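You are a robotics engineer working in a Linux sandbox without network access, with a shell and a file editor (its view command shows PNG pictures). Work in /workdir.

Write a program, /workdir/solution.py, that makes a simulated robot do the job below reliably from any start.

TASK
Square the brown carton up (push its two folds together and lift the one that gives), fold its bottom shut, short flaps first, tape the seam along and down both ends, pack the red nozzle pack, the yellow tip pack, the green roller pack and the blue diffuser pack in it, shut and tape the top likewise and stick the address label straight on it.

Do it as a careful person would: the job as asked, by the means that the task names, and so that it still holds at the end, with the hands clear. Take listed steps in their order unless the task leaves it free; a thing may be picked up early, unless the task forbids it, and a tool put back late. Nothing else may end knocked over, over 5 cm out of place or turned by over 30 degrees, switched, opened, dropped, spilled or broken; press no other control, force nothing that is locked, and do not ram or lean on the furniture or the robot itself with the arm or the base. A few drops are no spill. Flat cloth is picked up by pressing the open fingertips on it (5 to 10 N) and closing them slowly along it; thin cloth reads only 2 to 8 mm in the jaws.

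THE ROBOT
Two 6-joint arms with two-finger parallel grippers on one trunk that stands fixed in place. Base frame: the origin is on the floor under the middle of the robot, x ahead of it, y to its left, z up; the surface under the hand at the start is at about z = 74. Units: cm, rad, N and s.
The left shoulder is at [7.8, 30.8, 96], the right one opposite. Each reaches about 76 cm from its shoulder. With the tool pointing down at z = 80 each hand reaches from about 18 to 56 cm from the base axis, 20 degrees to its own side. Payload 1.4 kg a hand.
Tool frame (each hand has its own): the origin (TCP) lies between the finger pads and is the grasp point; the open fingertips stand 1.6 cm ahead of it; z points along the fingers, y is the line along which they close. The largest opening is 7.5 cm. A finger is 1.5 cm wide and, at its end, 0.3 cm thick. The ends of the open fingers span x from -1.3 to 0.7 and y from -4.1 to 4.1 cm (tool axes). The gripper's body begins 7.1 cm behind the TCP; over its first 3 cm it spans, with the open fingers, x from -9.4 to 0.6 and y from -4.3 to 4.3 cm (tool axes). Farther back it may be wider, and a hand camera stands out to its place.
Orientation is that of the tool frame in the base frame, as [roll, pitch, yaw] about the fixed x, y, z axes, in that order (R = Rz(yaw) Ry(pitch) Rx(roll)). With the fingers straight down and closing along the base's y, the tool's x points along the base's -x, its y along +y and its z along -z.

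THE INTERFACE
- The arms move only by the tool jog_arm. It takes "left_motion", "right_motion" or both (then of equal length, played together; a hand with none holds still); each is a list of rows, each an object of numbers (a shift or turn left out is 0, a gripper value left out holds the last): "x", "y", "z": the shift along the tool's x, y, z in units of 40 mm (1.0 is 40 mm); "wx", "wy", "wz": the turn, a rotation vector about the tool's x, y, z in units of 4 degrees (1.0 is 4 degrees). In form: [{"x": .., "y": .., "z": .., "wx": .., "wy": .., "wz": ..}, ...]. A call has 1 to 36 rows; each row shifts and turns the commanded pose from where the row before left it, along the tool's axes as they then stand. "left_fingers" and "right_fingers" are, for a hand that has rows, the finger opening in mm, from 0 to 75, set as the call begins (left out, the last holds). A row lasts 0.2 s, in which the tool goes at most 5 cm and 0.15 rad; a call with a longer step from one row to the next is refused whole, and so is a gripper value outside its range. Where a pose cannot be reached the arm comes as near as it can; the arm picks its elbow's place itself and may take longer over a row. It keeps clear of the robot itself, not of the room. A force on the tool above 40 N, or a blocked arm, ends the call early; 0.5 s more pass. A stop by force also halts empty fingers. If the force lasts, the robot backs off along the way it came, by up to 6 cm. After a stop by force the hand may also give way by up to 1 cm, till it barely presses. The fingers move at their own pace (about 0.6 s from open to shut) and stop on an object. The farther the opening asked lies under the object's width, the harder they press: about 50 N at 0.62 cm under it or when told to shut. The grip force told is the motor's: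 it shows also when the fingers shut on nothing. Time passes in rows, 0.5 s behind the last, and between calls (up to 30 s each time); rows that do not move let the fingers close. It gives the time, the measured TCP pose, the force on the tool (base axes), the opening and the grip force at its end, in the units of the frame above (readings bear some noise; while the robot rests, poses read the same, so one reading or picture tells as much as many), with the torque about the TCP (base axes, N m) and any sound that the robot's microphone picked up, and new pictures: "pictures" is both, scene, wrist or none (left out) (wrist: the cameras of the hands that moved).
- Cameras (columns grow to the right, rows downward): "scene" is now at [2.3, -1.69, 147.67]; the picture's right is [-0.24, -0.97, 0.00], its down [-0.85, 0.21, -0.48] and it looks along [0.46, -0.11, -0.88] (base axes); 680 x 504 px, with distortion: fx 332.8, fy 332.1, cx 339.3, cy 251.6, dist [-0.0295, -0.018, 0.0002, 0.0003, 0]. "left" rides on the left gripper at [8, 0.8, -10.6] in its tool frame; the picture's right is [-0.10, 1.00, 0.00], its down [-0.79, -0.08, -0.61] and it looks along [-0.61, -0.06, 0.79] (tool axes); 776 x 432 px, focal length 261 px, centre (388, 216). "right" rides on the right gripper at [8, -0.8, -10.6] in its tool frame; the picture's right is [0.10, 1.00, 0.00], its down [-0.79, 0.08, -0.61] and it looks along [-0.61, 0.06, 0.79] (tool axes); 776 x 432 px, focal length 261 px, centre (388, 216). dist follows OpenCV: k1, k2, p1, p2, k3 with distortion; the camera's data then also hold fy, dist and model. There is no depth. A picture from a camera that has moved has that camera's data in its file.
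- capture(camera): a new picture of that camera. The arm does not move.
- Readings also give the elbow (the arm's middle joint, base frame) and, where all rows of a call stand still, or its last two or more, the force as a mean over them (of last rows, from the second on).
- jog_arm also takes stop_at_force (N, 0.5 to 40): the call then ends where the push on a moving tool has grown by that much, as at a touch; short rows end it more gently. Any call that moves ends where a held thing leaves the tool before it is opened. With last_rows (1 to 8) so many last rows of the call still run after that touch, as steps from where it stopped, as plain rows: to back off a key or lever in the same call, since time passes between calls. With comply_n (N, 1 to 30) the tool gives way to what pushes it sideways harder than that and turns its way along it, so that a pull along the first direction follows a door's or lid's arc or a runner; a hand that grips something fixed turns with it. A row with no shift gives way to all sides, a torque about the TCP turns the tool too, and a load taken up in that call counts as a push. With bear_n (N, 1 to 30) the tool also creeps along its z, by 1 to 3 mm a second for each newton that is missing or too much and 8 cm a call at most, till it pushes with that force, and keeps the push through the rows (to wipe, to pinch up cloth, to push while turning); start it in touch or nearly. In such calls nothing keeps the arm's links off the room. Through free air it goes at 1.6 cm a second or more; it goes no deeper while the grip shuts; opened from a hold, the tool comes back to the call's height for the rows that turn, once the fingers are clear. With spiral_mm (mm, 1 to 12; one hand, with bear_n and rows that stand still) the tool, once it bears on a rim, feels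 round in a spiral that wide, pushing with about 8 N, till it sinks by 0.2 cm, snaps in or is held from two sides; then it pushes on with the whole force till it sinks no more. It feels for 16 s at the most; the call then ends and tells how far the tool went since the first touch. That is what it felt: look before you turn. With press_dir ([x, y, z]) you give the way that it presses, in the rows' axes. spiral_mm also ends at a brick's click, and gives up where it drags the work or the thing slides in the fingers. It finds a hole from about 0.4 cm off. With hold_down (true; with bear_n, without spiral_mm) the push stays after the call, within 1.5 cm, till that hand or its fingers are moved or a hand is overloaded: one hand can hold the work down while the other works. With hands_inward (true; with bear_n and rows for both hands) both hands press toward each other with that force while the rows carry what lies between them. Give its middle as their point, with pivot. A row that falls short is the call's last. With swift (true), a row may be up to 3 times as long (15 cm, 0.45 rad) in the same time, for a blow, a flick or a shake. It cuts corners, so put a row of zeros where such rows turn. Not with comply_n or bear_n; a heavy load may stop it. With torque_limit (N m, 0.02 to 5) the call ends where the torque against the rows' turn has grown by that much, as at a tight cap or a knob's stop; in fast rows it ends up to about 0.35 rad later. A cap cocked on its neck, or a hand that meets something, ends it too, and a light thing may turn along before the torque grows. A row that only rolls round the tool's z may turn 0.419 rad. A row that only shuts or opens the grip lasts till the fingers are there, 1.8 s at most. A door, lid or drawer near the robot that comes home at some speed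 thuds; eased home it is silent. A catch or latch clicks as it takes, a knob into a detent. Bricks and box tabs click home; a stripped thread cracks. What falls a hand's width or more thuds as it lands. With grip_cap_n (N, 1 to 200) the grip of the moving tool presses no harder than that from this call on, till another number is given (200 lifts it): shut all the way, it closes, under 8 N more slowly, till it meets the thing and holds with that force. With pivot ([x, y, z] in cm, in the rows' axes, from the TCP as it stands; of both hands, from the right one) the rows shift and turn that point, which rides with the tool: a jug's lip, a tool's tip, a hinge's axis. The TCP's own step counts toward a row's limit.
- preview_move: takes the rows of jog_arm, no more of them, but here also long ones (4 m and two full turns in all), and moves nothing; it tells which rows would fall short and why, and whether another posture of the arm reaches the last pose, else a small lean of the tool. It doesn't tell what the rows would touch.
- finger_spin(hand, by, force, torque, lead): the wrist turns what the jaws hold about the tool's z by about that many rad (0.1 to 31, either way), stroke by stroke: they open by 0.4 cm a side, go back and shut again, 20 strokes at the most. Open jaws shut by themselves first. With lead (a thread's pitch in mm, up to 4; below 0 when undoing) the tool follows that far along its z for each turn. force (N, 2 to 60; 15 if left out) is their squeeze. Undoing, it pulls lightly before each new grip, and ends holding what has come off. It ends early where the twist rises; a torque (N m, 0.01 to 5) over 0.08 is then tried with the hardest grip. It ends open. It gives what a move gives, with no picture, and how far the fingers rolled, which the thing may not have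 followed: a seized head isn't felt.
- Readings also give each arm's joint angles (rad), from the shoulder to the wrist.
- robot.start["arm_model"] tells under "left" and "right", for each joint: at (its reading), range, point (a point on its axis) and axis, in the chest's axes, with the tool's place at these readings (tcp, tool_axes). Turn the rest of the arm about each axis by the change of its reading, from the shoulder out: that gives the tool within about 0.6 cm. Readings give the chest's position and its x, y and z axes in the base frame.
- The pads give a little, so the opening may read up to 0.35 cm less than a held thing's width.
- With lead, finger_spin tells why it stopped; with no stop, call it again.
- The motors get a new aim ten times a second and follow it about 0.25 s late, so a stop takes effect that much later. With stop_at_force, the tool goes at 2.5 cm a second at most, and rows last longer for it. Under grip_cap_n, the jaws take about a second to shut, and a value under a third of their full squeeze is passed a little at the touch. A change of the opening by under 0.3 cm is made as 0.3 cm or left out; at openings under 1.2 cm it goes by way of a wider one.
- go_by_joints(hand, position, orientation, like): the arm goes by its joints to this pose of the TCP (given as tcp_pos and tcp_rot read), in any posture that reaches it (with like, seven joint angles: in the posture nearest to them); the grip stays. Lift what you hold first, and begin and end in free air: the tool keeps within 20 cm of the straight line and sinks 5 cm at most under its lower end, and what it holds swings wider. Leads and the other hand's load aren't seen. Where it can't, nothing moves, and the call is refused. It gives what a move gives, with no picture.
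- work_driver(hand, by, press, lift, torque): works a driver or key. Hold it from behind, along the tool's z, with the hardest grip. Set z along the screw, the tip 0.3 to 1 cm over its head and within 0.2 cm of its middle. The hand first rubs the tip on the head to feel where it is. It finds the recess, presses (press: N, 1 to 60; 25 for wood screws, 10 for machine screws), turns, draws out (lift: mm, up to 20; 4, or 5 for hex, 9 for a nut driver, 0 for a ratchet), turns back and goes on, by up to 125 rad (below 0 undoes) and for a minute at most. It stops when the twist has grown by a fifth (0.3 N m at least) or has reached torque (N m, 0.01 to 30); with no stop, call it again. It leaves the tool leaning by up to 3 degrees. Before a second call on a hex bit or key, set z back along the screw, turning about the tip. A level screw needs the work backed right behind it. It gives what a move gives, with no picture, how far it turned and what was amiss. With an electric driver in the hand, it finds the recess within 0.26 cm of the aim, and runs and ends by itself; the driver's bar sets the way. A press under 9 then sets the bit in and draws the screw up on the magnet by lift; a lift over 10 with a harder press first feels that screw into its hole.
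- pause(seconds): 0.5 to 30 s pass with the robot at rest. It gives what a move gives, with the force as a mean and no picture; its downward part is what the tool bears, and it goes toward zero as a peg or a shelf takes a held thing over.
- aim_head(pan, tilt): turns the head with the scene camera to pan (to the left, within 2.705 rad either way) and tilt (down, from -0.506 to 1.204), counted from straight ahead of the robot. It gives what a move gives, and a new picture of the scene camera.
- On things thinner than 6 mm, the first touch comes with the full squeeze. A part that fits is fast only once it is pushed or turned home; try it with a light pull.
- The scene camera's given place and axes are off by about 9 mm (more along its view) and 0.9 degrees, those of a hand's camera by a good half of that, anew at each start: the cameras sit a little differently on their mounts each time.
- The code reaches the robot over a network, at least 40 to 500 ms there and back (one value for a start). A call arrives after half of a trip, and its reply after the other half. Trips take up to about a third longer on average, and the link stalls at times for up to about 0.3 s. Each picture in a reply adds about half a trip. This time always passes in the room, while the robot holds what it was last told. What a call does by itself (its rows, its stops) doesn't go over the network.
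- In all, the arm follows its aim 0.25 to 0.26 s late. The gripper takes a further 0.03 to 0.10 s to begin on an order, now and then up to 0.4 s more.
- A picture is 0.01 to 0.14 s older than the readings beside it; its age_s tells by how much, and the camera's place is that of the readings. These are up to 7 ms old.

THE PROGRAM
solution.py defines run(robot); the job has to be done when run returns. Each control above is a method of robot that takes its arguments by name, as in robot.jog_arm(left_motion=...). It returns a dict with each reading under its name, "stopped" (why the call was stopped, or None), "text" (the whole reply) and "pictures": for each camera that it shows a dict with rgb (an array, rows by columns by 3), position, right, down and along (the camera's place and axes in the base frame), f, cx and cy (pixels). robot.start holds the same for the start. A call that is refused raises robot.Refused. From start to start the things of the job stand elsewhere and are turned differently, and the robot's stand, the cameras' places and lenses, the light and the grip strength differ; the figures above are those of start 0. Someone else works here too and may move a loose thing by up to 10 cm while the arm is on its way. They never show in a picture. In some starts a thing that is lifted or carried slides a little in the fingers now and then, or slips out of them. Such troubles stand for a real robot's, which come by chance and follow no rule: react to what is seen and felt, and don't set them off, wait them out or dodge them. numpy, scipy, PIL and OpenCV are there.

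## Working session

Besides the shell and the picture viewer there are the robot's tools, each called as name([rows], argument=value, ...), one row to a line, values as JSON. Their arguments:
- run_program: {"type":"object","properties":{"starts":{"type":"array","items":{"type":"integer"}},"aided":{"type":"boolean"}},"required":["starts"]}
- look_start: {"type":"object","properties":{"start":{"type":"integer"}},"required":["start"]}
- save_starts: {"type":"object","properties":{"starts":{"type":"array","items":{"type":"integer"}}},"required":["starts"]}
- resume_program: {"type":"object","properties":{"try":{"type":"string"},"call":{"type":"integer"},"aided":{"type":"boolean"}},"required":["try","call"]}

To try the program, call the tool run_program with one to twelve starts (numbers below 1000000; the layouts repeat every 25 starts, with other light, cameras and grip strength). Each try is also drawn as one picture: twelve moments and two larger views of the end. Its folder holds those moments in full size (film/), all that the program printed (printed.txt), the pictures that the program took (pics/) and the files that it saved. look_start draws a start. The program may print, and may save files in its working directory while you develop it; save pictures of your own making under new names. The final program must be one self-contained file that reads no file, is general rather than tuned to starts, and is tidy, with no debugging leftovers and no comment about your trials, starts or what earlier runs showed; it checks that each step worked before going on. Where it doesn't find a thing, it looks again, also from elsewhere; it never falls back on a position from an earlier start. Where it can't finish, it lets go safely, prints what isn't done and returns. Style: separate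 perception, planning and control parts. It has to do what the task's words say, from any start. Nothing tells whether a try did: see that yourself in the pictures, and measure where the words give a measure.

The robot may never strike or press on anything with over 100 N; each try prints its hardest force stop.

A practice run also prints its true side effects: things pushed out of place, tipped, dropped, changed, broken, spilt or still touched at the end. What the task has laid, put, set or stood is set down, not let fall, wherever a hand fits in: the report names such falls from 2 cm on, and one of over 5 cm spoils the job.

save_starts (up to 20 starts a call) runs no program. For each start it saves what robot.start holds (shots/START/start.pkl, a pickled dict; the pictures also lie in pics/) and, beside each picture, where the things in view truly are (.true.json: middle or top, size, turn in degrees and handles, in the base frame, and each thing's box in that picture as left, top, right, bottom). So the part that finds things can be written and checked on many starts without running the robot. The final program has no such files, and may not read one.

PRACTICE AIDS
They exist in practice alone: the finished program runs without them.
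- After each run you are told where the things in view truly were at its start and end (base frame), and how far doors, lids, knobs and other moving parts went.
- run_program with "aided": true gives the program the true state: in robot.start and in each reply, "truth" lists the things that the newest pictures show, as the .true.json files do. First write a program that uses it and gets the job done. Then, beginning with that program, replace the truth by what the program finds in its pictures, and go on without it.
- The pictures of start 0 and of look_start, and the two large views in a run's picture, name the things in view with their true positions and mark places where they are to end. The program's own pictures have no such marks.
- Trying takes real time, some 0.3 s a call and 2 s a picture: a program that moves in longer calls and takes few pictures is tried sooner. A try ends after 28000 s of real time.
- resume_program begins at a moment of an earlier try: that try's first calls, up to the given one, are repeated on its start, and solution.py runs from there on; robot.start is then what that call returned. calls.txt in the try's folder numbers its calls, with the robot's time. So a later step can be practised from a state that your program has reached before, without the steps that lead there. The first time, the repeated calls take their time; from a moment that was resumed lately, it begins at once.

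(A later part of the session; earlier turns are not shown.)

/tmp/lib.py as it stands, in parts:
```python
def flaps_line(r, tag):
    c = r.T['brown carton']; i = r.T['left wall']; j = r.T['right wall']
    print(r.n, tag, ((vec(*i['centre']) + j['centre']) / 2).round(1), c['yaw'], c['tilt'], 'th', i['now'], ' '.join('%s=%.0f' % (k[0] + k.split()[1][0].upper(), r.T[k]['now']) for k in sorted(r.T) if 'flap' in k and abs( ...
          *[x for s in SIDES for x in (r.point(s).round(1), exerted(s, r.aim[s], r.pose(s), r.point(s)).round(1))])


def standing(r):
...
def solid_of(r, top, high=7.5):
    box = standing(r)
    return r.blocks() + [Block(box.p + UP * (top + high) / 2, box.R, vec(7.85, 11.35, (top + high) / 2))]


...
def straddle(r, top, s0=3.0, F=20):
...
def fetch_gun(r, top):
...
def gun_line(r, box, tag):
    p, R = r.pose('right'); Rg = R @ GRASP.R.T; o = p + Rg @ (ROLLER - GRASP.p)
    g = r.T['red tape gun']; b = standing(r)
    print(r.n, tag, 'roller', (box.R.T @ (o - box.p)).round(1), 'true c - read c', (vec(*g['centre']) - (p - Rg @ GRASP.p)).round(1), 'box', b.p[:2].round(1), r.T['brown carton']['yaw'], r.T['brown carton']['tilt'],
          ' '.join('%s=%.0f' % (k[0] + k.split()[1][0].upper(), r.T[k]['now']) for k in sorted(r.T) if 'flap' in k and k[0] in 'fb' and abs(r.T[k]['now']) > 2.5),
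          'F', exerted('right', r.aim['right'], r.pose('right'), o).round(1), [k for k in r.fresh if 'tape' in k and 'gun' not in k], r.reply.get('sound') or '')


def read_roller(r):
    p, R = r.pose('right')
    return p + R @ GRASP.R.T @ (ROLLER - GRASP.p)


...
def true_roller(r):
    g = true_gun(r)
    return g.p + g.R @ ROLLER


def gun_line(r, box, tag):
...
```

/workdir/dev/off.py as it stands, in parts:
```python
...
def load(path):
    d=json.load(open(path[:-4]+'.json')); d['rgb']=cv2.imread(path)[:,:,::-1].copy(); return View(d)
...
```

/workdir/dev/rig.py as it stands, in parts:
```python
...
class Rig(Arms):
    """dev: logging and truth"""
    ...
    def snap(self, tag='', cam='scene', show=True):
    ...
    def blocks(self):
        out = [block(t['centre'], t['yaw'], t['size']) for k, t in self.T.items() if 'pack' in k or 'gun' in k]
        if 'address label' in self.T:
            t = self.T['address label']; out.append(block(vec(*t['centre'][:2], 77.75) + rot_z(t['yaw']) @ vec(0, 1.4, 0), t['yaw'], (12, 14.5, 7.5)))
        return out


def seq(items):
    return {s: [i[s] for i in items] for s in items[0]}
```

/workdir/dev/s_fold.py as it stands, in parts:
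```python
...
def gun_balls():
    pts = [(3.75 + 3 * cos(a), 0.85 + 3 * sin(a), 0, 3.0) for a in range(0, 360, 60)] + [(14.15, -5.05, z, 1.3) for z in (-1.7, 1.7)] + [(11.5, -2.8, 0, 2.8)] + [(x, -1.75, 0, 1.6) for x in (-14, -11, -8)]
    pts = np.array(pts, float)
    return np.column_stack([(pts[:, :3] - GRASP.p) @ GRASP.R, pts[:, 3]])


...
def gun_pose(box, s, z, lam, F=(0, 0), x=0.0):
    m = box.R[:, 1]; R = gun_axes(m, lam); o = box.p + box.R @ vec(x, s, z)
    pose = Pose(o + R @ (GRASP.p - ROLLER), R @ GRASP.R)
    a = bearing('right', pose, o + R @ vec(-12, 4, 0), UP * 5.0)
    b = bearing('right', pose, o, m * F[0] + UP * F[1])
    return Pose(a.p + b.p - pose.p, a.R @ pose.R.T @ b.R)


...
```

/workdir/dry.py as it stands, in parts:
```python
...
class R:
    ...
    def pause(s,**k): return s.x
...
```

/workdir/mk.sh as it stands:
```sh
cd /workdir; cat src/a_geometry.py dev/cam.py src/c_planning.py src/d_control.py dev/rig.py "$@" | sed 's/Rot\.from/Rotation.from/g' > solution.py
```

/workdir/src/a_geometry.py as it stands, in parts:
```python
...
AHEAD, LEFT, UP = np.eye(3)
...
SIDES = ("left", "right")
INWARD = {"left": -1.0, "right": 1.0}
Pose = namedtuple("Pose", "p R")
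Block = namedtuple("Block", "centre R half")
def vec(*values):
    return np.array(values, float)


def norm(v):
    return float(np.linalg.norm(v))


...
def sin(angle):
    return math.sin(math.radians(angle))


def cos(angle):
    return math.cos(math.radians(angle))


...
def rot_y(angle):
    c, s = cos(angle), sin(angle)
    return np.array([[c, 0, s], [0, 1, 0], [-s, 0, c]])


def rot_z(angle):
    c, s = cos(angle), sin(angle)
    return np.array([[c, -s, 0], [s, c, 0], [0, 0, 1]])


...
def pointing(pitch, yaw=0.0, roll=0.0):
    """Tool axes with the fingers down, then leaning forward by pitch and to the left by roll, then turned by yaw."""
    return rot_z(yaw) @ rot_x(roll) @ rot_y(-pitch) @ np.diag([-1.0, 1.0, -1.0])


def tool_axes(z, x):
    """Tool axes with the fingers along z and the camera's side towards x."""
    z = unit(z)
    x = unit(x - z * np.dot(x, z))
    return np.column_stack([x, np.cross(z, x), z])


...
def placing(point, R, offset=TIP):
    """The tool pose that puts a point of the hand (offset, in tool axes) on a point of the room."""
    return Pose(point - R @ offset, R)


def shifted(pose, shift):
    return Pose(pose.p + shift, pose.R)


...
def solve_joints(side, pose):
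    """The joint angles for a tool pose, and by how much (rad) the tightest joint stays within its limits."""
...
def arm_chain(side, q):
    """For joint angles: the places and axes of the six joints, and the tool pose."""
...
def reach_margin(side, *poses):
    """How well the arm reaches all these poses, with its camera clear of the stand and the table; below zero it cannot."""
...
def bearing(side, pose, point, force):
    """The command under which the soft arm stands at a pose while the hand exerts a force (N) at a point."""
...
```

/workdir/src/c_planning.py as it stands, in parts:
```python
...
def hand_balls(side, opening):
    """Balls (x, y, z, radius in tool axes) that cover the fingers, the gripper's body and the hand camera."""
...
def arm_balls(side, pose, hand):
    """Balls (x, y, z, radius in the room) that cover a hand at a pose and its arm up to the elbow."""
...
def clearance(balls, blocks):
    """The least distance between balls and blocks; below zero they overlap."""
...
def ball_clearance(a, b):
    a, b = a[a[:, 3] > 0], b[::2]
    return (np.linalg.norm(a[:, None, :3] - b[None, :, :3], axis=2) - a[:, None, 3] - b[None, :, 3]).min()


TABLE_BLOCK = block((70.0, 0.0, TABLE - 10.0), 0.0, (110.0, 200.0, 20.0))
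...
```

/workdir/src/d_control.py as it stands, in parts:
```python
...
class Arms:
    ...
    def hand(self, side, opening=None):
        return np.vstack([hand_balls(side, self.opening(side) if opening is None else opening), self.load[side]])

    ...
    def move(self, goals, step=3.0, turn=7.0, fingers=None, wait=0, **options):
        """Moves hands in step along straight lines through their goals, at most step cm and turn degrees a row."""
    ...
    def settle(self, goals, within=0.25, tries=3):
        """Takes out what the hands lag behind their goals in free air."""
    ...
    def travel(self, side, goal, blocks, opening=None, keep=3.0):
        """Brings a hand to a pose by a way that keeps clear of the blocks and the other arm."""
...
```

View /workdir/v/m.png

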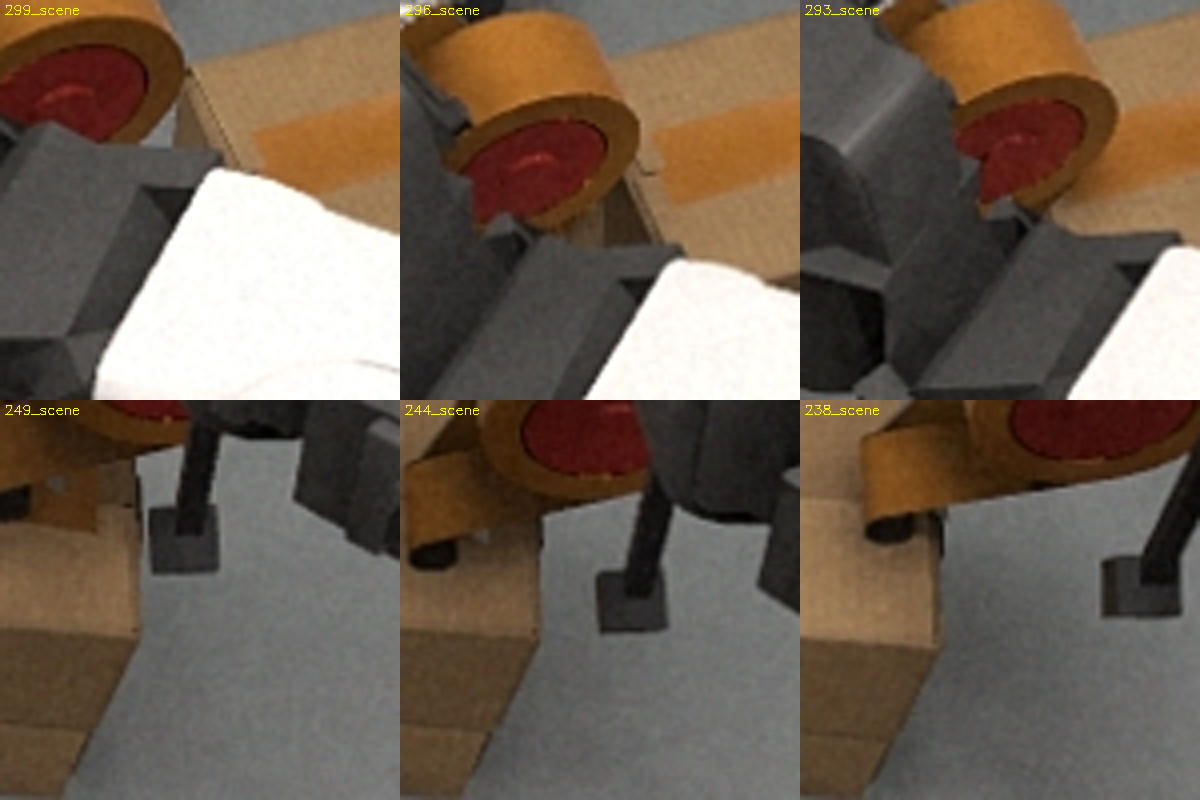

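```bash
cd /workdir; cat > dev/reach5.py <<'E'
import sys
exec(open('/workdir/src/a_geometry.py').read()); exec(open('/workdir/src/c_planning.py').read()); exec(open('/workdir/dev/s_fold.py').read())
import itertools
top=17.85
def full(side,pose,hand):
    b=arm_balls(side,pose,hand); pl=arm_chain(side,solve_joints(side,pose)[0])[0]
    return np.vstack([b]+[np.r_[pl[1]+(pl[2]-pl[1])*t,4.0] for t in (.25,.5,.75)])
def clr(a,b):
    return (np.linalg.norm(a[:,None,:3]-b[None,:,:3],axis=2)-a[:,None,3]-b[None,:,3]).min()
GH=np.vstack([hand_balls('right',2.2)[::3],hand_balls('right',2.2)[-18:],gun_balls()]); LH=np.vstack([hand_balls('left',0)[::3],hand_balls('left',0)[-18:]])
for yaw in (15,30,45,60,75):
  for x,y in itertools.product((42,47,52,57),(-22,-15,-8,0)):
    box=Pose(vec(x,y,74),rot_z(yaw))
    first=max((reach_margin('right',*[gun_pose(box,s,z,lam,F) for s,z,F in((-15,top-6,(0,0)),(-12.5,top-6,(5,0)),(-12.5,top+1,(4,0)),(-4,top+1.2,(0,-6)))]),lam) for lam in (-10,0))
    far=[gun_pose(box,s,z,lam,F) for s,z,lam,F in((9,top+1.2,58,(0,-6)),(12.5,top,58,(-4,0)),(12.5,top-6,58,(-4,0)),(13,top-6,28,(-4,0)))]
    mf=reach_margin('right',*far)
    if min(mf,first[0])<0.02: continue
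    G=np.vstack([full('right',p,GH) for p in far])
    best=[]
    for px,ps in ((5,-6),(5,0),(5,6),(0,-6),(0,0)):
      pt=box.p+box.R@vec(px,ps,top)
      for pitch in (10,20,30,40,50,60):
        for az in range(-130,1,15):
          pose=placing(pt,pointing(pitch,az))
          m=reach_margin('left',pose,bearing('left',pose,pt,-UP*15),shifted(pose,UP*3))
          if m>0.03: best.append((round(clr(full('left',pose,LH),G),1),round(m,2),px,ps,pitch,az))
    print(yaw,x,y,'first %.2f lam %d far %.2f'%(first[0],first[1],mf),max(best) if best else None)
E
time python3 dev/reach5.py | sed 's/np.float64//g'
```

```text
15 42 -22 first 0.78 lam 0 far 0.31 ((-2.4), 0.27, 5, 6, 50, -85)
15 42 -15 first 0.78 lam -10 far 0.26 ((-3.2), 0.56, 5, 6, 50, -85)
15 42 -8 first 0.73 lam 0 far 0.22 ((-3.6), 0.78, 5, 6, 50, -85)
15 47 -22 first 0.84 lam 0 far 0.42 ((-3.7), 0.49, 5, 6, 60, -70)
15 47 -15 first 0.90 lam 0 far 0.36 ((-3.4), 0.23, 5, 6, 50, -85)
15 47 -8 first 0.90 lam -10 far 0.31 ((-3.9), 0.77, 0, 0, 50, -25)
15 52 -22 first 0.88 lam 0 far 0.52 ((-4.4), 0.13, 0, 0, 60, -40)
15 52 -15 first 1.07 lam 0 far 0.45 ((-4.3), 0.3, 5, 6, 50, -55)
15 52 -8 first 1.10 lam -10 far 0.18 ((-4.1), 0.51, 0, 0, 50, -25)
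15 57 -22 first 0.74 lam 0 far 0.62 ((-5.8), 0.06, 5, 6, 60, -40)
15 57 -15 first 0.82 lam 0 far 0.49 ((-4.1), 0.21, 0, 0, 60, -55)
30 42 -22 first 0.54 lam 0 far 0.44 ((1.3), 0.38, 5, 6, 60, -100)
30 42 -15 first 0.73 lam 0 far 0.40 ((1.0), (0.59), 5, 6, 60, -100)
30 42 -8 first 0.90 lam 0 far 0.37 ((0.2), (0.53), 5, 6, 60, -100)
30 42 0 first 0.97 lam -10 far 0.35 ((-2.2), (0.9), 5, 6, 50, -70)
30 47 -22 first 0.58 lam 0 far 0.59 ((0.4), 0.04, 5, 6, 60, -100)
30 47 -15 first 0.76 lam 0 far 0.53 ((-1.5), 0.62, 5, 6, 50, -70)
30 47 -8 first 0.95 lam 0 far 0.48 ((-1.6), 0.86, 5, 6, 50, -70)
30 47 0 first 1.06 lam 0 far 0.40 ((-2.2), (0.88), 5, 6, 50, -70)
30 52 -22 first 0.62 lam 0 far 0.67 ((-1.9), 0.06, 5, 6, 60, -85)
30 52 -15 first 0.77 lam 0 far 0.64 ((-3.0), 0.29, 5, 6, 50, -70)
30 52 -8 first 0.81 lam 0 far 0.58 ((-2.6), 0.51, 5, 6, 50, -70)
30 52 0 first 0.76 lam 0 far 0.30 ((-3.2), 0.66, 5, 6, 50, -70)
30 57 -22 first 0.34 lam 0 far 0.67 ((-3.8), 0.16, 5, 6, 60, -55)
30 57 -15 first 0.45 lam 0 far 0.75 ((-3.7), 0.46, 5, 6, 60, -55)
30 57 -8 first 0.49 lam 0 far 0.68 ((-2.8), 0.15, 5, 6, 50, -70)
30 57 0 first 0.44 lam 0 far 0.18 ((-4.0), 0.28, 5, 6, 50, -70)
45 42 -22 first 0.33 lam 0 far 0.28 ((3.3), 0.12, 5, -6, 60, -70)
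45 42 -15 first 0.49 lam 0 far 0.53 ((4.1), 0.25, 5, -6, 60, -85)
45 42 -8 first 0.68 lam 0 far 0.54 ((2.6), 0.51, 5, 0, 60, -100)
45 42 0 first 0.89 lam 0 far 0.53 ((1.4), (0.58), 5, 6, 60, -85)
45 47 -22 first 0.36 lam 0 far 0.31 ((1.0), 0.07, 5, 0, 60, -85)
45 47 -15 first 0.51 lam 0 far 0.56 ((1.6), 0.17, 5, -6, 60, -70)
45 47 -8 first 0.68 lam 0 far 0.67 ((1.6), 0.51, 5, 6, 60, -100)
45 47 0 first 0.72 lam 0 far 0.64 ((1.3), (0.56), 5, 6, 60, -85)
45 52 -22 first 0.23 lam 0 far 0.38 ((-0.4), 0.21, 5, 6, 60, -85)
45 52 -15 first 0.37 lam 0 far 0.60 ((0.4), 0.45, 5, 6, 60, -85)
45 52 -8 first 0.43 lam 0 far 0.69 ((1.0), 0.12, 5, 6, 60, -100)
45 52 0 first 0.39 lam 0 far 0.75 ((-1.0), (0.55), 5, 6, 60, -85)
45 57 -15 first 0.04 lam 0 far 0.58 ((-0.1), 0.08, 5, 6, 60, -85)
45 57 -8 first 0.09 lam 0 far 0.68 ((0.4), 0.22, 5, 6, 60, -85)
45 57 0 first 0.06 lam 0 far 0.85 ((-2.1), 0.37, 5, 6, 40, -55)
60 42 -22 first 0.16 lam 0 far 0.04 ((3.3), 0.17, 5, 0, 60, -100)
60 42 -15 first 0.29 lam 0 far 0.20 ((5.5), 0.34, 5, -6, 60, -85)
60 42 -8 first 0.44 lam 0 far 0.44 ((7.1), 0.15, 5, -6, 60, -100)
60 42 0 first 0.62 lam 0 far 0.67 ((4.6), (0.63), 5, -6, 60, -85)
60 47 -22 first 0.06 lam 0 far 0.05 ((1.5), 0.18, 5, 0, 60, -85)
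60 47 -15 first 0.26 lam 0 far 0.21 ((3.2), 0.07, 5, 0, 60, -100)
60 47 -8 first 0.34 lam 0 far 0.45 ((5.2), 0.21, 5, -6, 60, -85)
60 47 0 first 0.32 lam 0 far 0.63 ((4.0), 0.28, 5, 0, 60, -100)
75 42 -8 first 0.22 lam 0 far 0.12 ((7.9), 0.24, 5, -6, 60, -100)
75 42 0 first 0.22 lam 0 far 0.38 ((8.0), 0.31, 5, -6, 60, -100)
real	0m7.759s
user	0m6.847s
sys	0m0.804s
```

```bash
cd /workdir; cat dev/list.py | head -30; python3 dev/list.py | cut -c1-190; ls dev
```

```text
from off import *
for s in range(25):
    T=truth(s); c=T['brown carton']; C0=np.array(c['centre']); Rc=rot_z(c['yaw']+90)
    out='%2d c(%.0f,%.0f) %4.0f '%(s,C0[0],C0[1],c['yaw']+90)
    for k in T:
        if 'pack' in k or 'label' in k or 'gun' in k or 'dispenser' in k:
            p=np.array(T[k]['centre']); 
            out+=' %s(%.0f,%.0f)'%(k[0] if 'pack' in k else k.split()[-1][:3],p[0],p[1])
            if 'pack' not in k: out+='%.0f'%T[k]['yaw']
    print(out)
 0 c(44,-23)   18  r(43,-4) y(39,8) g(62,5) b(54,15) lab(74,-7)-87
 1 c(52,-12)    0  r(39,6) y(55,20) g(54,3) b(39,28) lab(69,13)-90 fee(72,13)-90
 2 c(46,-16)   21  r(37,8) y(47,4) g(46,16) b(57,10) lab(68,3)-77
 3 c(39,-20)   10  r(55,-4) y(34,-1) g(42,-2) b(46,17) lab(67,5)-67
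 4 c(41,-7)   -3  r(61,-1) y(42,14) g(31,12) b(47,25) lab(59,13)-90 fee(62,13)-90
 5 c(43,-13)   -6  r(39,21) y(34,10) g(51,9) b(48,26) lab(67,14)-99 gun(57,-42)15
 6 c(44,-28)   15  r(40,-6) y(49,20) g(52,-3) b(58,7) lab(70,1)-124
 7 c(47,-26)   79  r(39,-2) y(37,19) g(52,21) b(46,9) lab(62,2)-108
 8 c(54,-21)  -14  r(50,2) y(42,15) g(67,19) b(41,5) lab(70,-2)-72
 9 c(49,-24)    2  r(43,-3) y(59,-2) g(70,-3) b(43,23) lab(58,15)-103
10 c(49,-13)    7  r(39,16) y(34,29) g(53,6) b(39,7) lab(53,20)-79
11 c(47,-24)   91  r(30,-8) y(51,9) g(33,4) b(41,6) lab(60,-2)-111
12 c(51,-15)   33  r(41,10) y(44,27) g(54,25) b(54,10) lab(74,4)-77
13 c(43,-13)   26  r(50,7) y(37,24) g(49,28) b(56,19) lab(68,6)-106
14 c(49,-19)   11  r(37,16) y(48,12) g(67,-15) b(35,-2) lab(66,7)-77
15 c(38,-25)   42  r(36,-4) y(31,18) g(40,6) b(44,15) lab(60,-5)-54 fee(62,-3)-54
16 c(49,-18)   21  r(50,4) y(44,15) g(68,2) b(56,16) lab(67,21)-104 fee(70,20)-104
17 c(52,-18)    0  r(43,24) y(62,0) g(54,17) b(69,-9) lab(69,8)-90
18 c(46,-6)    5  r(41,12) y(50,12) g(60,5) b(50,24) lab(72,15)-66 fee(74,16)-66
19 c(44,-10)    2  r(45,7) y(48,27) g(45,18) b(67,-4) lab(64,25)-81
20 c(52,-18)    0  r(40,14) y(58,22) g(47,4) b(50,23) lab(69,8)-90
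21 c(46,-22)    0  r(39,-2) y(63,-8) g(42,19) b(53,15) lab(64,3)-90
22 c(33,-8)   12  r(31,12) y(42,14) g(49,24) b(35,36) lab(66,15)-113 fee(68,14)-113
23 c(46,-28)    0  r(35,6) y(50,11) g(43,-11) b(62,-17) lab(64,-2)-90
24 c(41,-13)   25  r(44,15) y(34,21) g(43,5) b(46,24) lab(66,9)-51 fee(68,11)-51
cam.py
ctl0.py
e1.py
e10.py
e11.py
e12.py
e13.py
e14.py
e15.py
e16.py
e17.py
e18.py
e19.py
e2.py
e20.py
e21.py
e3.py
e4.py
e5.py
e6.py
e7.py
e8.py
e9.py
force.py
kin.py
last.py
list.py
off.py
p5.py
reach1.py
reach2.py
reach3.py
reach4.py
reach5.py
rig.py
s_clamp.py
s_fold.py
s_pinch.py
s_roll.py
survey.py
top.py
```

```bash
cd /workdir; cat dev/off.py dev/cam.py dev/top.py; cat dry.py | head -80; python3 -c "
import json;print(json.load(open('shots/1/pics/'+sorted(__import__('os').listdir('shots/1/pics'))[-1])))" | cut -c1-1500; ls shots/1/pics
```

```text
import sys,json,pickle,glob,os
sys.path.insert(0,'/workdir/dev'); sys.path.insert(0,'/workdir')
from kin import *
from tools_mont import montage
exec(open('/workdir/dev/cam.py').read())
np.set_printoptions(precision=2,suppress=True,linewidth=170)
def load(path):
    d=json.load(open(path[:-4]+'.json')); d['rgb']=cv2.imread(path)[:,:,::-1].copy(); return View(d)
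def truth(s):
    d={}
    for c in ['scene','right','left']:
        for t in json.load(open(f'/workdir/shots/{s}/pics/000_{c}.true.json'))['things']: d[t['name']]=t
    return d
def box_edges(c,size,yaw):
    R=rot_z(yaw); E=[]
    S=[np.array([a,b,cc]) for a in(-1,1) for b in (-1,1) for cc in (-1,1)]
    for i in range(8):
        for j in range(i):
            if np.abs(S[i]-S[j]).sum()==2: E.append([np.array(c)+R@(S[k]*np.array(size)/2) for k in (i,j)])
    return E
def draw(im,v,E,col=(0,255,0),k=1):
    for a,b in E:
        P=np.linspace(a,b,12); ok=((P-v.pos)@v.R[:,2])>1
        p=(v.project(P[ok])+0.5)*k-0.5
        if len(p)>1: cv2.polylines(im,[np.round(p*8).astype(np.int32)],False,col,1,cv2.LINE_AA,3)
def bgr(v,k=1):
    return cv2.resize(v.rgb[:,:,::-1].copy(),None,fx=k,fy=k,interpolation=cv2.INTER_CUBIC)
def rectify(v,origin,R,xr,yr,z,k=30):
    xs=np.arange(xr[0],xr[1],1/k); ys=np.arange(yr[1],yr[0],-1/k)
    X,Y=np.meshgrid(xs,ys); P=np.stack([X,Y,0*X],-1)@R.T+np.array([origin[0],origin[1],z])
    p=v.project(P).astype(np.float32)
    im=cv2.remap(v.rgb[:,:,::-1].copy(),p[...,0],p[...,1],cv2.INTER_CUBIC)
    for x in range(int(np.ceil(xr[0])),int(xr[1])+1):
        for y in range(int(np.ceil(yr[0])),int(yr[1])+1):
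            cv2.circle(im,(int((x-xr[0])*k),int((yr[1]-y)*k)),3 if x%5==0 and y%5==0 else 1,(255,255,0) if x or y else (255,0,255),-1)
    return im
class View:
    """One picture with its camera model."""

    def __init__(self, pic):
        self.rgb = np.asarray(pic["rgb"]) if "rgb" in pic else None
        self.pos = np.array(pic["position"], float)
        axes = np.column_stack([pic["right"], pic["down"], pic["along"]]).astype(float)
        self.R = Rot.from_matrix(axes).as_matrix()
        self.K = np.array([[pic["f"], 0, pic["cx"]], [0, pic.get("fy", pic["f"]), pic["cy"]], [0, 0, 1.0]])
        self.dist = np.array(pic.get("dist", np.zeros(5)), float)

    def project(self, pts):
        c = (np.asarray(pts, float) - self.pos) @ self.R
        z = np.maximum(c[..., 2], 1e-3)
        x, y = c[..., 0] / z, c[..., 1] / z
        k1, k2, p1, p2, k3 = self.dist
        r2 = np.minimum(x * x + y * y, 2.5)
        g = 1 + r2 * (k1 + r2 * (k2 + r2 * k3))
        xd = x * g + 2 * p1 * x * y + p2 * (r2 + 2 * x * x)
        yd = y * g + p1 * (r2 + 2 * y * y) + 2 * p2 * x * y
        return np.stack([self.K[0, 0] * xd + self.K[0, 2], self.K[1, 1] * yd + self.K[1, 2]], -1)

    def rays(self, px):
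        px = np.asarray(px, float)
        n = cv2.undistortPoints(px.reshape(-1, 1, 2), self.K, self.dist).reshape(-1, 2)
        return (np.column_stack([n, np.ones(len(n))]) @ self.R.T).reshape(px.shape[:-1] + (3,))

    def at_height(self, px, z):
        d = self.rays(px)
        return self.pos + d * ((z - self.pos[2]) / d[..., 2])[..., None]
from off import *
ims=[]
def top(v,k=3):
    xs=np.arange(105,5,-1/k); ys=np.arange(55,-75,-1/k)
    Y,X=np.meshgrid(ys,xs); p=v.project(np.stack([X,Y,0*X+74],-1)).astype(np.float32)
    im=cv2.remap(v.rgb[:,:,::-1].copy(),p[...,0],p[...,1],cv2.INTER_LINEAR)
    for x in range(10,105,10):
        for y in range(-70,55,10): cv2.circle(im,(int((55-y)*k),int((105-x)*k)),2 if (y==0 or x==50) else 1,(255,255,0),-1)
    return im
if __name__=='__main__':
  for s in range(25):
    im=top(load(f'/workdir/shots/{s}/pics/000_scene.png')); cv2.putText(im,str(s),(4,18),0,0.6,(0,255,255),2); ims.append(im)
  montage(ims,5,'/workdir/v/m.png')
#!/usr/bin/env python3
# dry.py START [RUN CALL]: runs solution.py on a kinematic stand-in that only follows the rows
import sys,pickle,json,glob,os,numpy as np
from scipy.spatial.transform import Rotation as Rot
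s=int(sys.argv[1]); st=pickle.load(open(f'/workdir/shots/{s}/start.pkl','rb'))
tr={}
for c in ['scene','right','left']:
    for t in json.load(open(f'/workdir/shots/{s}/pics/000_{c}.true.json'))['things']: tr[t['name']]=t
st['truth']=list(tr.values())
if len(sys.argv)>2:
    log=pickle.load(open(glob.glob('/workdir/runs/%03d_*/log.pkl'%int(sys.argv[2]))[0],'rb'))
    k=int(sys.argv[3]) if len(sys.argv)>3 else 10**9
    for n,_,x in log:
        if n<=k:
            st.update(x)
    import re
    d=glob.glob('/workdir/runs/%03d_*/'%int(sys.argv[2]))[0]
    if os.path.exists(d+'truth.pkl'):
        for n,T in pickle.load(open(d+'truth.pkl','rb')):
            if n<=k+1: tr.update({t['name']:t for t in T})
    if os.environ.get('CARTON'):
        x,y,yaw=map(float,os.environ['CARTON'].split(',')); tr['brown carton'].update(centre=[x,y,74.2],yaw=yaw)
    st['truth']=list(tr.values())
class R:
    class Refused(Exception): pass
    start=st
    def __init__(s): s.x=dict(st,dry=1)
    def jog_arm(s,**k):
        s.x=dict(s.x); s.x['stopped']=None; s.x['text']=''
        for h in ('left','right'):
            p=np.array(s.x[h+'_tcp_pos'],float); Q=Rot.from_euler('xyz',s.x[h+'_tcp_rot'])
            for r in k.get(h+'_motion',[]):
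                p=p+Q.apply([4*r.get(a,0) for a in 'xyz']); Q=Q*Rot.from_rotvec(np.radians([4*r.get('w'+a,0) for a in 'xyz']))
            s.x[h+'_tcp_pos']=p.tolist(); s.x[h+'_tcp_rot']=Q.as_euler('xyz').tolist()
            if h+'_fingers' in k: s.x[h+'_finger_gap']=k[h+'_fingers']/10
        return s.x
    def capture(s,**k): return s.x
    def pause(s,**k): return s.x
os.makedirs('/tmp/dry',exist_ok=True); os.chdir('/tmp/dry')
g={}; exec(open('/workdir/solution.py').read(),g); g['run'](R())
{'time_s': 0.0, 'things': [{'name': 'brown carton', 'centre': [51.5, -12.5, 74.2], 'size': [22.0, 10.1, 0.4], 'yaw': -90.0, 'tilt': 0, 'foot_top_z': [74.0, 74.3]}, {'name': 'red nozzle pack', 'centre': [38.6, 6.5, 75.5], 'size': [8.0, 5.4, 3.0], 'yaw': 79.0, 'tilt': 0, 'foot_top_z': [74.0, 77.0], 'box': [299, 287, 337, 319]}, {'name': 'brown carton inside', 'top': [47.0, -12.5, 81.8], 'size': [20.8, 13.8], 'yaw': -90.0}, {'name': 'yellow tip pack', 'centre': [55.0, 19.5, 75.4], 'size': [6.2, 4.2, 2.8], 'yaw': 113.0, 'tilt': 0, 'foot_top_z': [74.0, 76.8], 'box': [262, 234, 289, 258]}, {'name': 'green roller pack', 'centre': [53.9, 2.6, 75.6], 'size': [4.6, 4.6, 3.2], 'yaw': 44.0, 'tilt': 0, 'foot_top_z': [74.0, 77.2], 'box': [325, 238, 350, 264]}, {'name': 'blue diffuser pack', 'centre': [39.2, 27.7, 75.5], 'size': [7.2, 3.6, 3.0], 'yaw': 110.0, 'tilt': 0, 'foot_top_z': [74.0, 77.0], 'box': [214, 284, 248, 310]}, {'name': 'address label', 'centre': [69.0, 13.0, 81.5], 'size': [7.6, 11.4, 0.0], 'yaw': -90.0, 'tilt': 0, 'foot_top_z': [81.4, 81.6], 'box': [286, 178, 318, 209]}, {'name': 'brown carton left bottom flap', 'centre': [43.0, -9.0, 74.8], 'handles': [[40.0, -11.4, 74.9]], 'moves': 'turns', 'axis': [0.0, -1.0, 0.03], 'pivot': [46.8, -9.0, 74.8], 'now': 0.0, 'shut_open': [90.0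, 0.0], 'box': [353, 277, 413, 305]}, {'name': 'brown carton front bottom flap', 'centre': [42.6, -12.5, 74.2], 'handles': [[39.6, -8.9, 74.2]], 'moves': 'turns', 'axis': [0.0, 1.0, 0.0], 'pivot': [4
000_left.json
000_left.png
000_left.true.json
000_right.json
000_right.png
000_right.true.json
000_scene.json
000_scene.png
000_scene.true.json
```

```bash
cd /workdir/dev; python3 top.py; python3 -c "
import cv2;a=cv2.imread('/workdir/v/m.png');print(a.shape)"
```

```text
(1500, 1950, 3)
```

View /workdir/v/m.png

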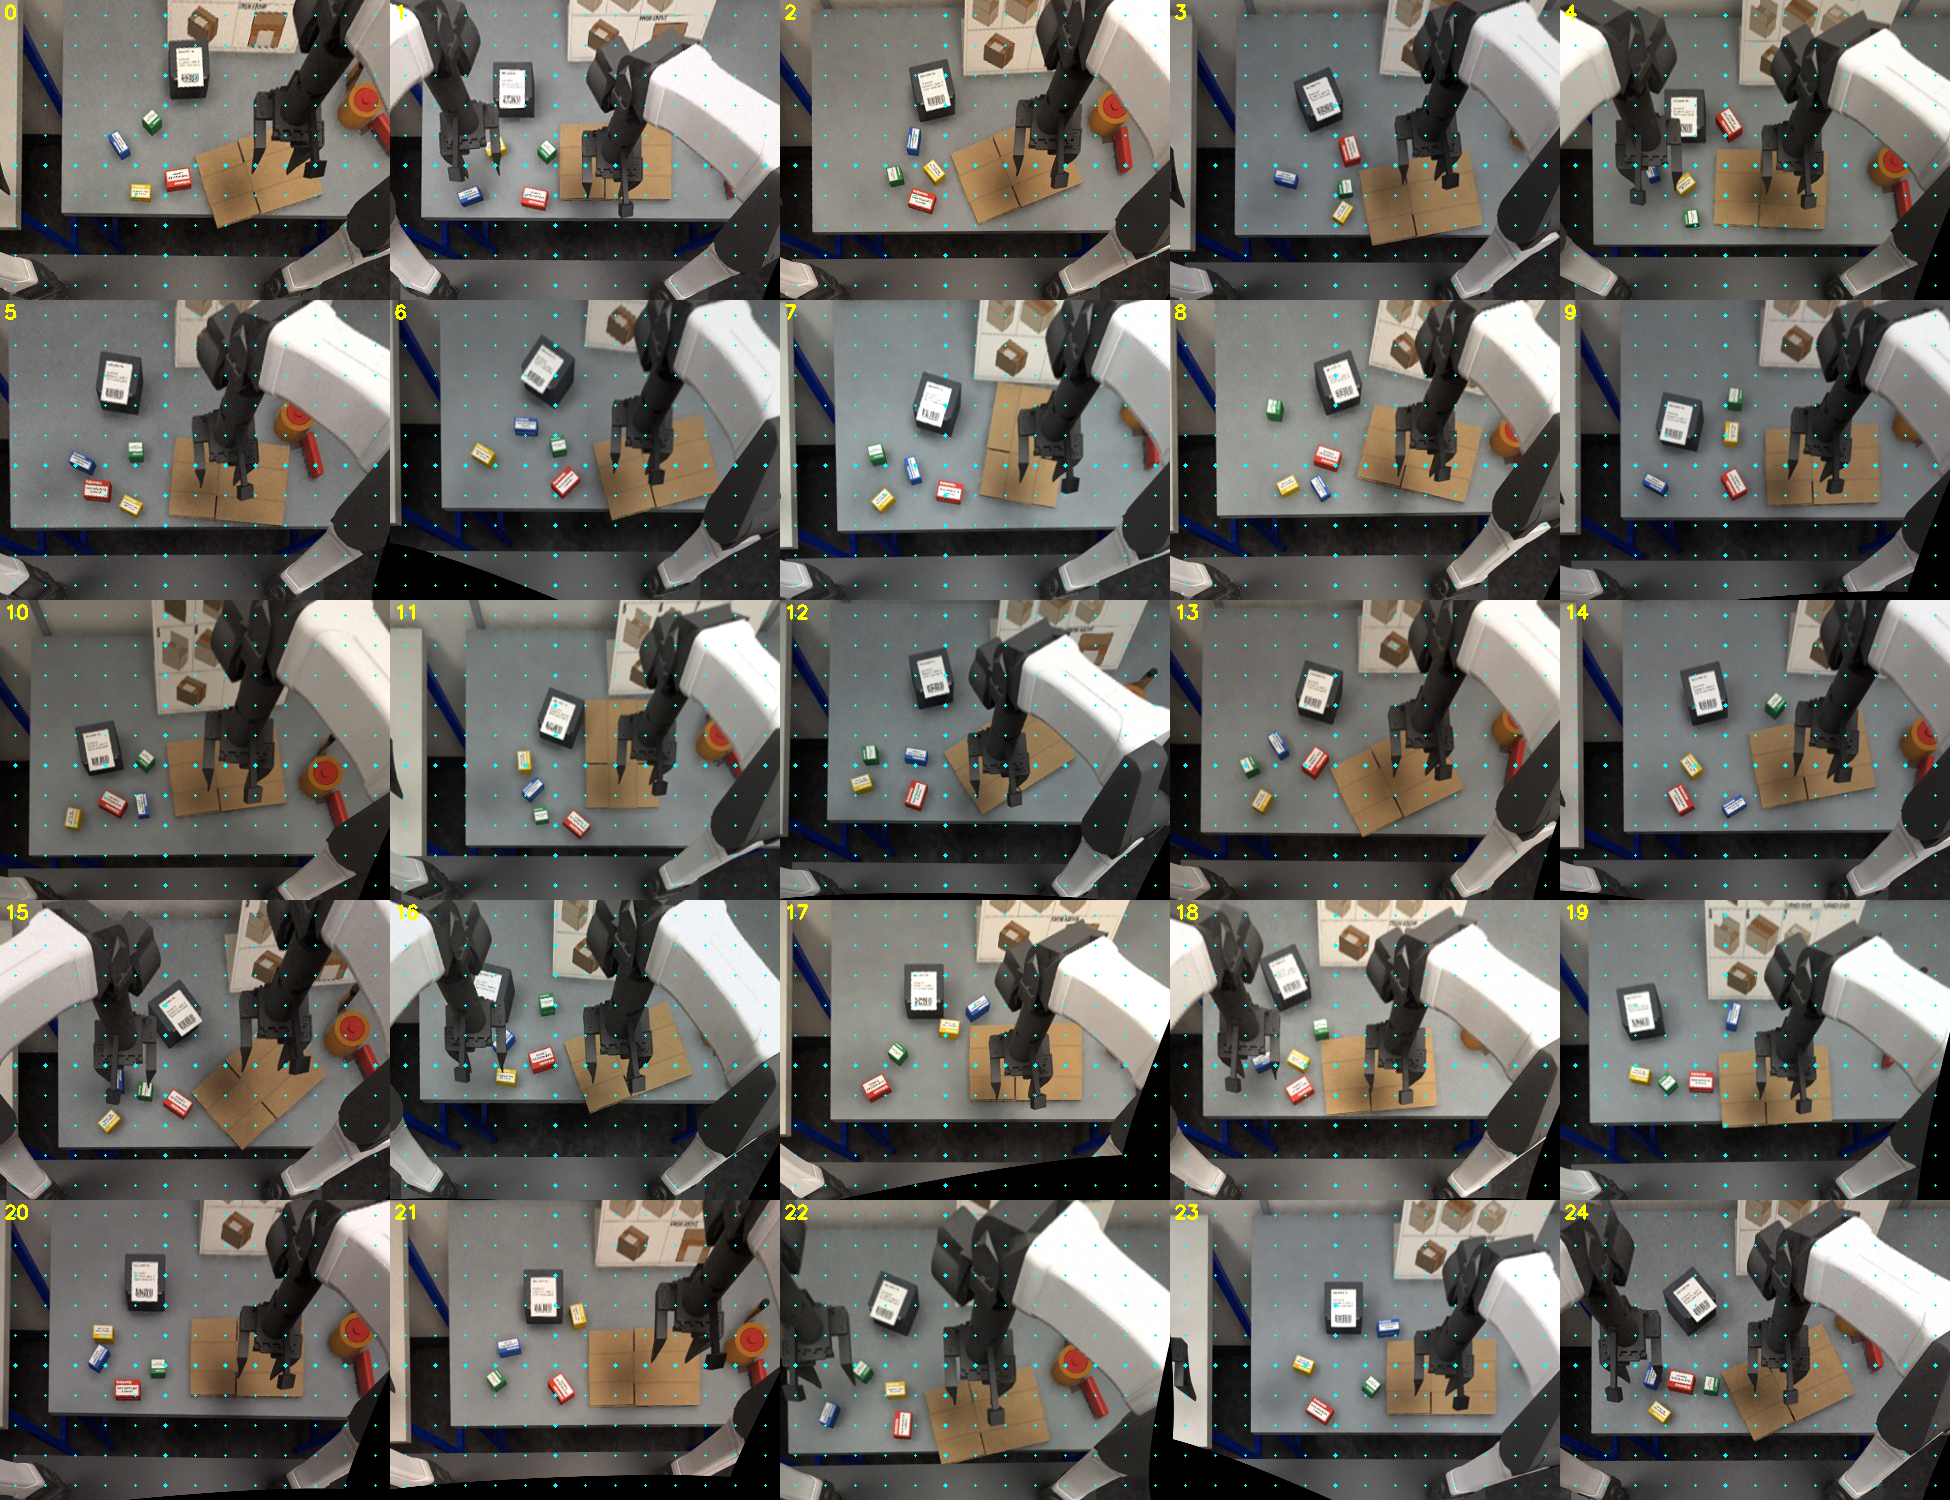

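```bash
cd /workdir; cat > dev/s_clamp.py <<'E'


Hold = namedtuple("Hold", "pitch lean camera")


def squeeze_pose(side, frame, hold, gap=0.0, force=0.0):
    along, inward = rot_y(-hold.pitch) @ -UP, INWARD[side] * LEFT
    R = tool_axes(along * cos(hold.lean) + inward * sin(hold.lean), (along * sin(hold.lean) - inward * cos(hold.lean)) * hold.camera)
    point = frame.p - frame.R @ inward * (11.35 + gap)
    pose = placing(point, frame.R @ R, vec(-0.7 if hold.camera > 0 else 0.5, 0.0, 1.6))
    return bearing(side, pose, point, frame.R @ inward * force) if force else pose


def plan_holds(frames, solid, blocks, F):
    holds = {}
    for s in SIDES:
        best = []; hand = hand_balls(s, 7.0)
        for lean, cam in ((50, 1), (56, 1), (62, 1), (10, -1), (20, -1), (30, -1), (45, -1), (60, -1)):
            for pitch in range(-60, 135, 10):
                h = Hold(pitch, lean, cam)
                poses = [squeeze_pose(s, f, h, 0, F) for f in frames] + [squeeze_pose(s, f, h, 3) for f in (frames[0], frames[-1])]
                m = reach_margin(s, *poses)
                if m < -0.2: continue
                balls = arm_balls(s, squeeze_pose(s, frames[0], h), hand)
                room = min([clearance(balls[balls[:, 3] > 0], solid)] + [clearance(arm_balls(s, p, hand), blocks + [TABLE_BLOCK]) for p in poses])
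                best.append((round(min(m, 0.2, (room - 1.0) / 10), 3) + 0.0005 * lean, round(m, 2), round(room, 1), h))
        holds[s] = max(best)[-1]
        print(s, max(best))
    return holds


def squeeze_along(r, frames, solid, F=5, watch=False):
    H = plan_holds(frames, solid, r.blocks(), F)
    at = lambda f, gap, force=0: {s: squeeze_pose(s, f, H[s], gap, force) for s in SIDES}
    for s in SIDES: r.travel(s, at(frames[0], 3)[s], solid + r.blocks(), 7.0)
    r.settle(at(frames[0], 3))
    r.move(seq([at(frames[0], 0), at(frames[0], -0.4, F)]), step=1, turn=3)
    if watch:
        for f in frames[1:]:
            r.move(at(f, -0.4, F), step=1, turn=3); r.snap(show=False); flaps_line(r, 'sq')
    else:
        r.move(seq([at(f, -0.4, F) for f in frames[1:]]), step=1, turn=3)
    r.move(seq([at(frames[-1], 0), at(frames[-1], 3)]), step=1, turn=3); r.snap(show=False); flaps_line(r, 'shifted')


def yaw_of(R):
    return math.degrees(math.atan2(R[1, 0], R[0, 0]))


def shift_box(r, top, x, y, yaw, high=5, F=5, watch=False):
    box = standing(r); C = box.p + UP * (top - 4.5); y0 = yaw_of(box.R)
    E = vec(x, y, C[2])
    frames = [Pose(C + (E - C) * t, rot_z(y0 + (yaw - y0) * t)) for t in np.linspace(0, 1, 6)]
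    squeeze_along(r, frames, solid_of(r, top, high)[-1:], F, watch)
E
cat > dev/t1.py <<'E'
exec(open('/workdir/src/a_geometry.py').read()); exec(open('/workdir/src/c_planning.py').read()); exec(open('/workdir/dev/s_clamp.py').read())
for top in (17.6,10.5):
  for x0,x,y,yaw in ((42,42,-8,60),(42,42,-8,50),(46,47,-8,55),(46,49,-8,55),(42,42,-12,55)):
    print(top,x0,x,y,yaw)
    C=vec(x0,-2,74+top-4.5);E=vec(x,y,C[2])
    plan_holds([Pose(C+(E-C)*t,rot_z(yaw*t)) for t in np.linspace(0,1,4)],[Block(vec(x0,-2,74+(top+5)/2),np.eye(3),vec(7.85,11.35,(top+5)/2))],[],5)
E
time python3 dev/t1.py | sed 's/np.float64//g'
```

```text
17.6 42 42 -8 60
left (0.038, 0.01, (1.7), Hold(pitch=30, lean=50, camera=1))
right (0.21000000000000002, (0.24), (3.2), Hold(pitch=60, lean=20, camera=-1))
17.6 42 42 -8 50
left (0.161, 0.14, (2.6), Hold(pitch=0, lean=50, camera=1))
right (0.21500000000000002, 0.3, (3.5), Hold(pitch=60, lean=30, camera=-1))
17.6 46 47 -8 55
left (0.231, 0.38, (4.1), Hold(pitch=40, lean=62, camera=1))
right (0.21000000000000002, (0.25), (3.2), Hold(pitch=70, lean=20, camera=-1))
17.6 46 49 -8 55
left (0.231, (0.51), (4.1), Hold(pitch=30, lean=62, camera=1))
right (0.11499999999999999, 0.1, (3.2), Hold(pitch=70, lean=20, camera=-1))
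17.6 42 42 -12 55
left (0.07, 0.04, (2.2), Hold(pitch=10, lean=50, camera=1))
right (0.21000000000000002, (0.24), (3.2), Hold(pitch=60, lean=20, camera=-1))
10.5 42 42 -8 60
left (-0.131, -0.16, (2.7), Hold(pitch=40, lean=62, camera=1))
right ((0.135), (0.13), (2.2), Hold(pitch=60, lean=20, camera=-1))
10.5 42 42 -8 50
left (0.129, 0.1, (2.7), Hold(pitch=30, lean=62, camera=1))
right ((0.136), (0.13), (2.3), Hold(pitch=60, lean=20, camera=-1))
10.5 46 47 -8 55
left ((0.223), (0.19), (3.1), Hold(pitch=10, lean=56, camera=1))
right ((0.133), 0.13, (2.2), Hold(pitch=60, lean=20, camera=-1))
10.5 46 49 -8 55
left ((0.223), (0.19), (3.1), Hold(pitch=10, lean=56, camera=1))
right ((0.06), (0.31), (1.6), Hold(pitch=60, lean=10, camera=-1))
10.5 42 42 -12 55
left (-0.0030000000000000027, -0.03, (2.7), Hold(pitch=40, lean=62, camera=1))
right ((0.136), (0.13), (2.3), Hold(pitch=60, lean=20, camera=-1))
real	0m3.113s
user	0m3.180s
sys	0m0.052s
```

```bash
cd /workdir; cat > dev/s_tape.py <<'E'


def hold_down(r, box, top, avoid, F=20):
    def full(side, pose, hand):
        pl = arm_chain(side, solve_joints(side, pose)[0])[0]
        return np.vstack([arm_balls(side, pose, hand)] + [np.r_[pl[1] + (pl[2] - pl[1]) * t, 4.0] for t in (.25, .5, .75)])
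    G = np.vstack([full('right', p, r.hand('right')[::2]) for p in avoid]); LH = hand_balls('left', 0)
    best = []
    for px, ps in ((3, -5), (3, -2), (3, 1)):
        pt = box.p + box.R @ vec(px, ps, top)
        for pitch in (30, 40, 50):
            for az in range(-115, -30, 15):
                pose = placing(pt, pointing(pitch, az))
                m = reach_margin('left', pose, bearing('left', pose, pt, -UP * F), shifted(pose, UP * 3))
                if m > 0.03: best.append((round(ball_clearance(full('left', pose, LH), G), 1), round(m, 2), px, ps, pitch, az))
    _, _, px, ps, pitch, az = max(best); print('hold', max(best))
    pt = box.p + box.R @ vec(px, ps, top); pose = placing(pt, pointing(pitch, az))
    r.travel('left', shifted(pose, UP * 3), solid_of(r, top, 0), 0.0, keep=2.0)
    r.move({'left': [pose, bearing('left', pose, pt, -UP * F)]}, step=0.8)


def tape(r, top):
    box = standing(r)
    r.travel('right', gun_pose(box, -16, top - 5, -10), solid_of(r, top, 0)); r.snap(show=False); gun_line(r, box, 'ready')
    fix = vec(0, 0, 0); drift = vec(0, 0, 0)
    dry = 'dry' in r.reply
    true = lambda: box.R.T @ ((read_roller(r) if dry else true_roller(r)) - box.p)
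    def go(s, z, lam, F=(0, 0), pic=False, step=0.6, learn=(0, 0, 0), show=True):
        r.move({'right': gun_pose(box, s + fix[1] + drift[1], z + fix[2] + drift[2], lam, F, fix[0] + drift[0])}, step=step, turn=4); r.snap(show=False)
        if show: gun_line(r, box, '%.1f %.1f %s' % (s, z, F))
        if pic: r.snap(cam='left', show=False)
        if not dry:
            drift[:] += learn * (vec(0, s, z) - true())
            fix[:] = box.R.T @ (read_roller(r) - true_roller(r))
    go(-15, top - 5.5, -10, show=False)
    go(-14, top - 5.5, -10, learn=vec(.7, .5, .5))
    go(-12.55, top - 5.5, -10, (5, 0))
    go(-12.55, top - 0.5, -10, (4, 0), learn=vec(.5, 0, 0))
    for k in range(8):
        go(-12.55, top + 0.4 * k, -10, (3.5, 0))
        if true()[1] > -11.6: break
    drift[1:] = 0
    go(-10, top + 1.2, -10, (0, -5), learn=vec(.7, 0, 0))
    go(-7, top + 1.2, -5, (0, -6), learn=vec(.7, 0, 0))
    go(-4, top + 1.2, 0, (0, -6), learn=vec(.5, 0, 0))
    r.move({'left': [r.pose('left'), shifted(r.pose('left'), box.R @ vec(2, 2, 4))]}, step=1.2)
    r.travel('left', Pose(vec(42, 38, 98), pointing(55, -70)), solid_of(r, top, 0))
    go(0, top + 1.2, 15, (0, -6), learn=vec(.5, 0, 0))
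    go(4, top + 1.2, 35, (0, -6), learn=vec(.5, 0, 0))
    go(7.5, top + 1.2, 55, (0, -6), learn=vec(.5, 0, 0))
    hold_down(r, box, top, [gun_pose(box, s, z, lam) for s, z, lam in ((8, top + 1.2, 55), (12.5, top, 55), (12.5, top - 6, 55), (13, top - 6, 25))])
    go(9.5, top + 1.2, 55, (0, -7), True, learn=vec(.5, 0, 0))
    for k in range(8):
        go(10.5 + 0.5 * k, top + 1.2, 55, (0, -7))
        if true()[2] < top + 0.1: break
    z = true()[2]
    go(12.55, z, 55, (-5, 0), True)
    go(12.55, top - 3, 55, (-5, 0), learn=vec(.5, 0, 0))
    go(12.55, top - 6, 55, (-5, 0), True)
    go(12.55, top - 7, 45, (-4, 0))
    go(12.55, top - 7, 35, (-3, 0), True)
    go(13.0, top - 7, 25, (-3, 0), True)
    go(17, top - 7, 25, (0, 0), True)
    go(19, top + 3, 25, (0, 0), True, step=1.5)
E
cat > dev/e22.py <<'E'
def run(robot):
    r = Rig(robot)
    r.pause(0.5); r.snap()
    shift_box(r, 17.6, 46, -8, 57, watch=True)
    if 'dry' in r.reply:
        for k, y in (('left wall', 11), ('right wall', -11)): r.T[k]['centre'] = list(vec(46, -8, 86.6) + rot_z(57) @ vec(0, y, 0))
    straddle(r, 17.6)
    fetch_gun(r, 17.6)
    tape(r, 17.85)
E
cat dev/s_fold.py dev/s_clamp.py dev/s_tape.py > /tmp/lib.py; ./mk.sh /tmp/lib.py dev/e22.py; ./dry.py 5 54 2 2>&1 | grep -E '!!|rror|Trouble|hold |Hold'
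```

```text
left (0.231, 0.26, np.float64(4.1), Hold(pitch=50, lean=62, camera=1))
right (np.float64(0.17), np.float64(0.16), np.float64(3.2), Hold(pitch=70, lean=20, camera=-1))
21 hold 3 [46.  -8.  86.6] -88.0 90 th 87.9 bB=53 fB=53 lB=89 rB=90 [41.5 -4.6 90.9] [-0.  0.  0.] [ 58.5 -15.9  87. ] [-0. -0. -0.]
23 hold 1.5 [46.  -8.  86.6] -88.0 90 th 87.9 bB=53 fB=53 lB=89 rB=90 [38.4 -1.6 85.2] [-0.  0.  0.] [ 58.5 -15.9  87. ] [-0. -0. -0.]
25 hold 0.3 [46.  -8.  86.6] -88.0 90 th 87.9 bB=53 fB=53 lB=89 rB=90 [35.8  0.9 81.5] [-0.  0.  0.] [ 58.5 -15.9  87. ] [-0. -0. -0.]
hold (np.float64(4.0), 0.11, 3, -5, 50, -85)
```

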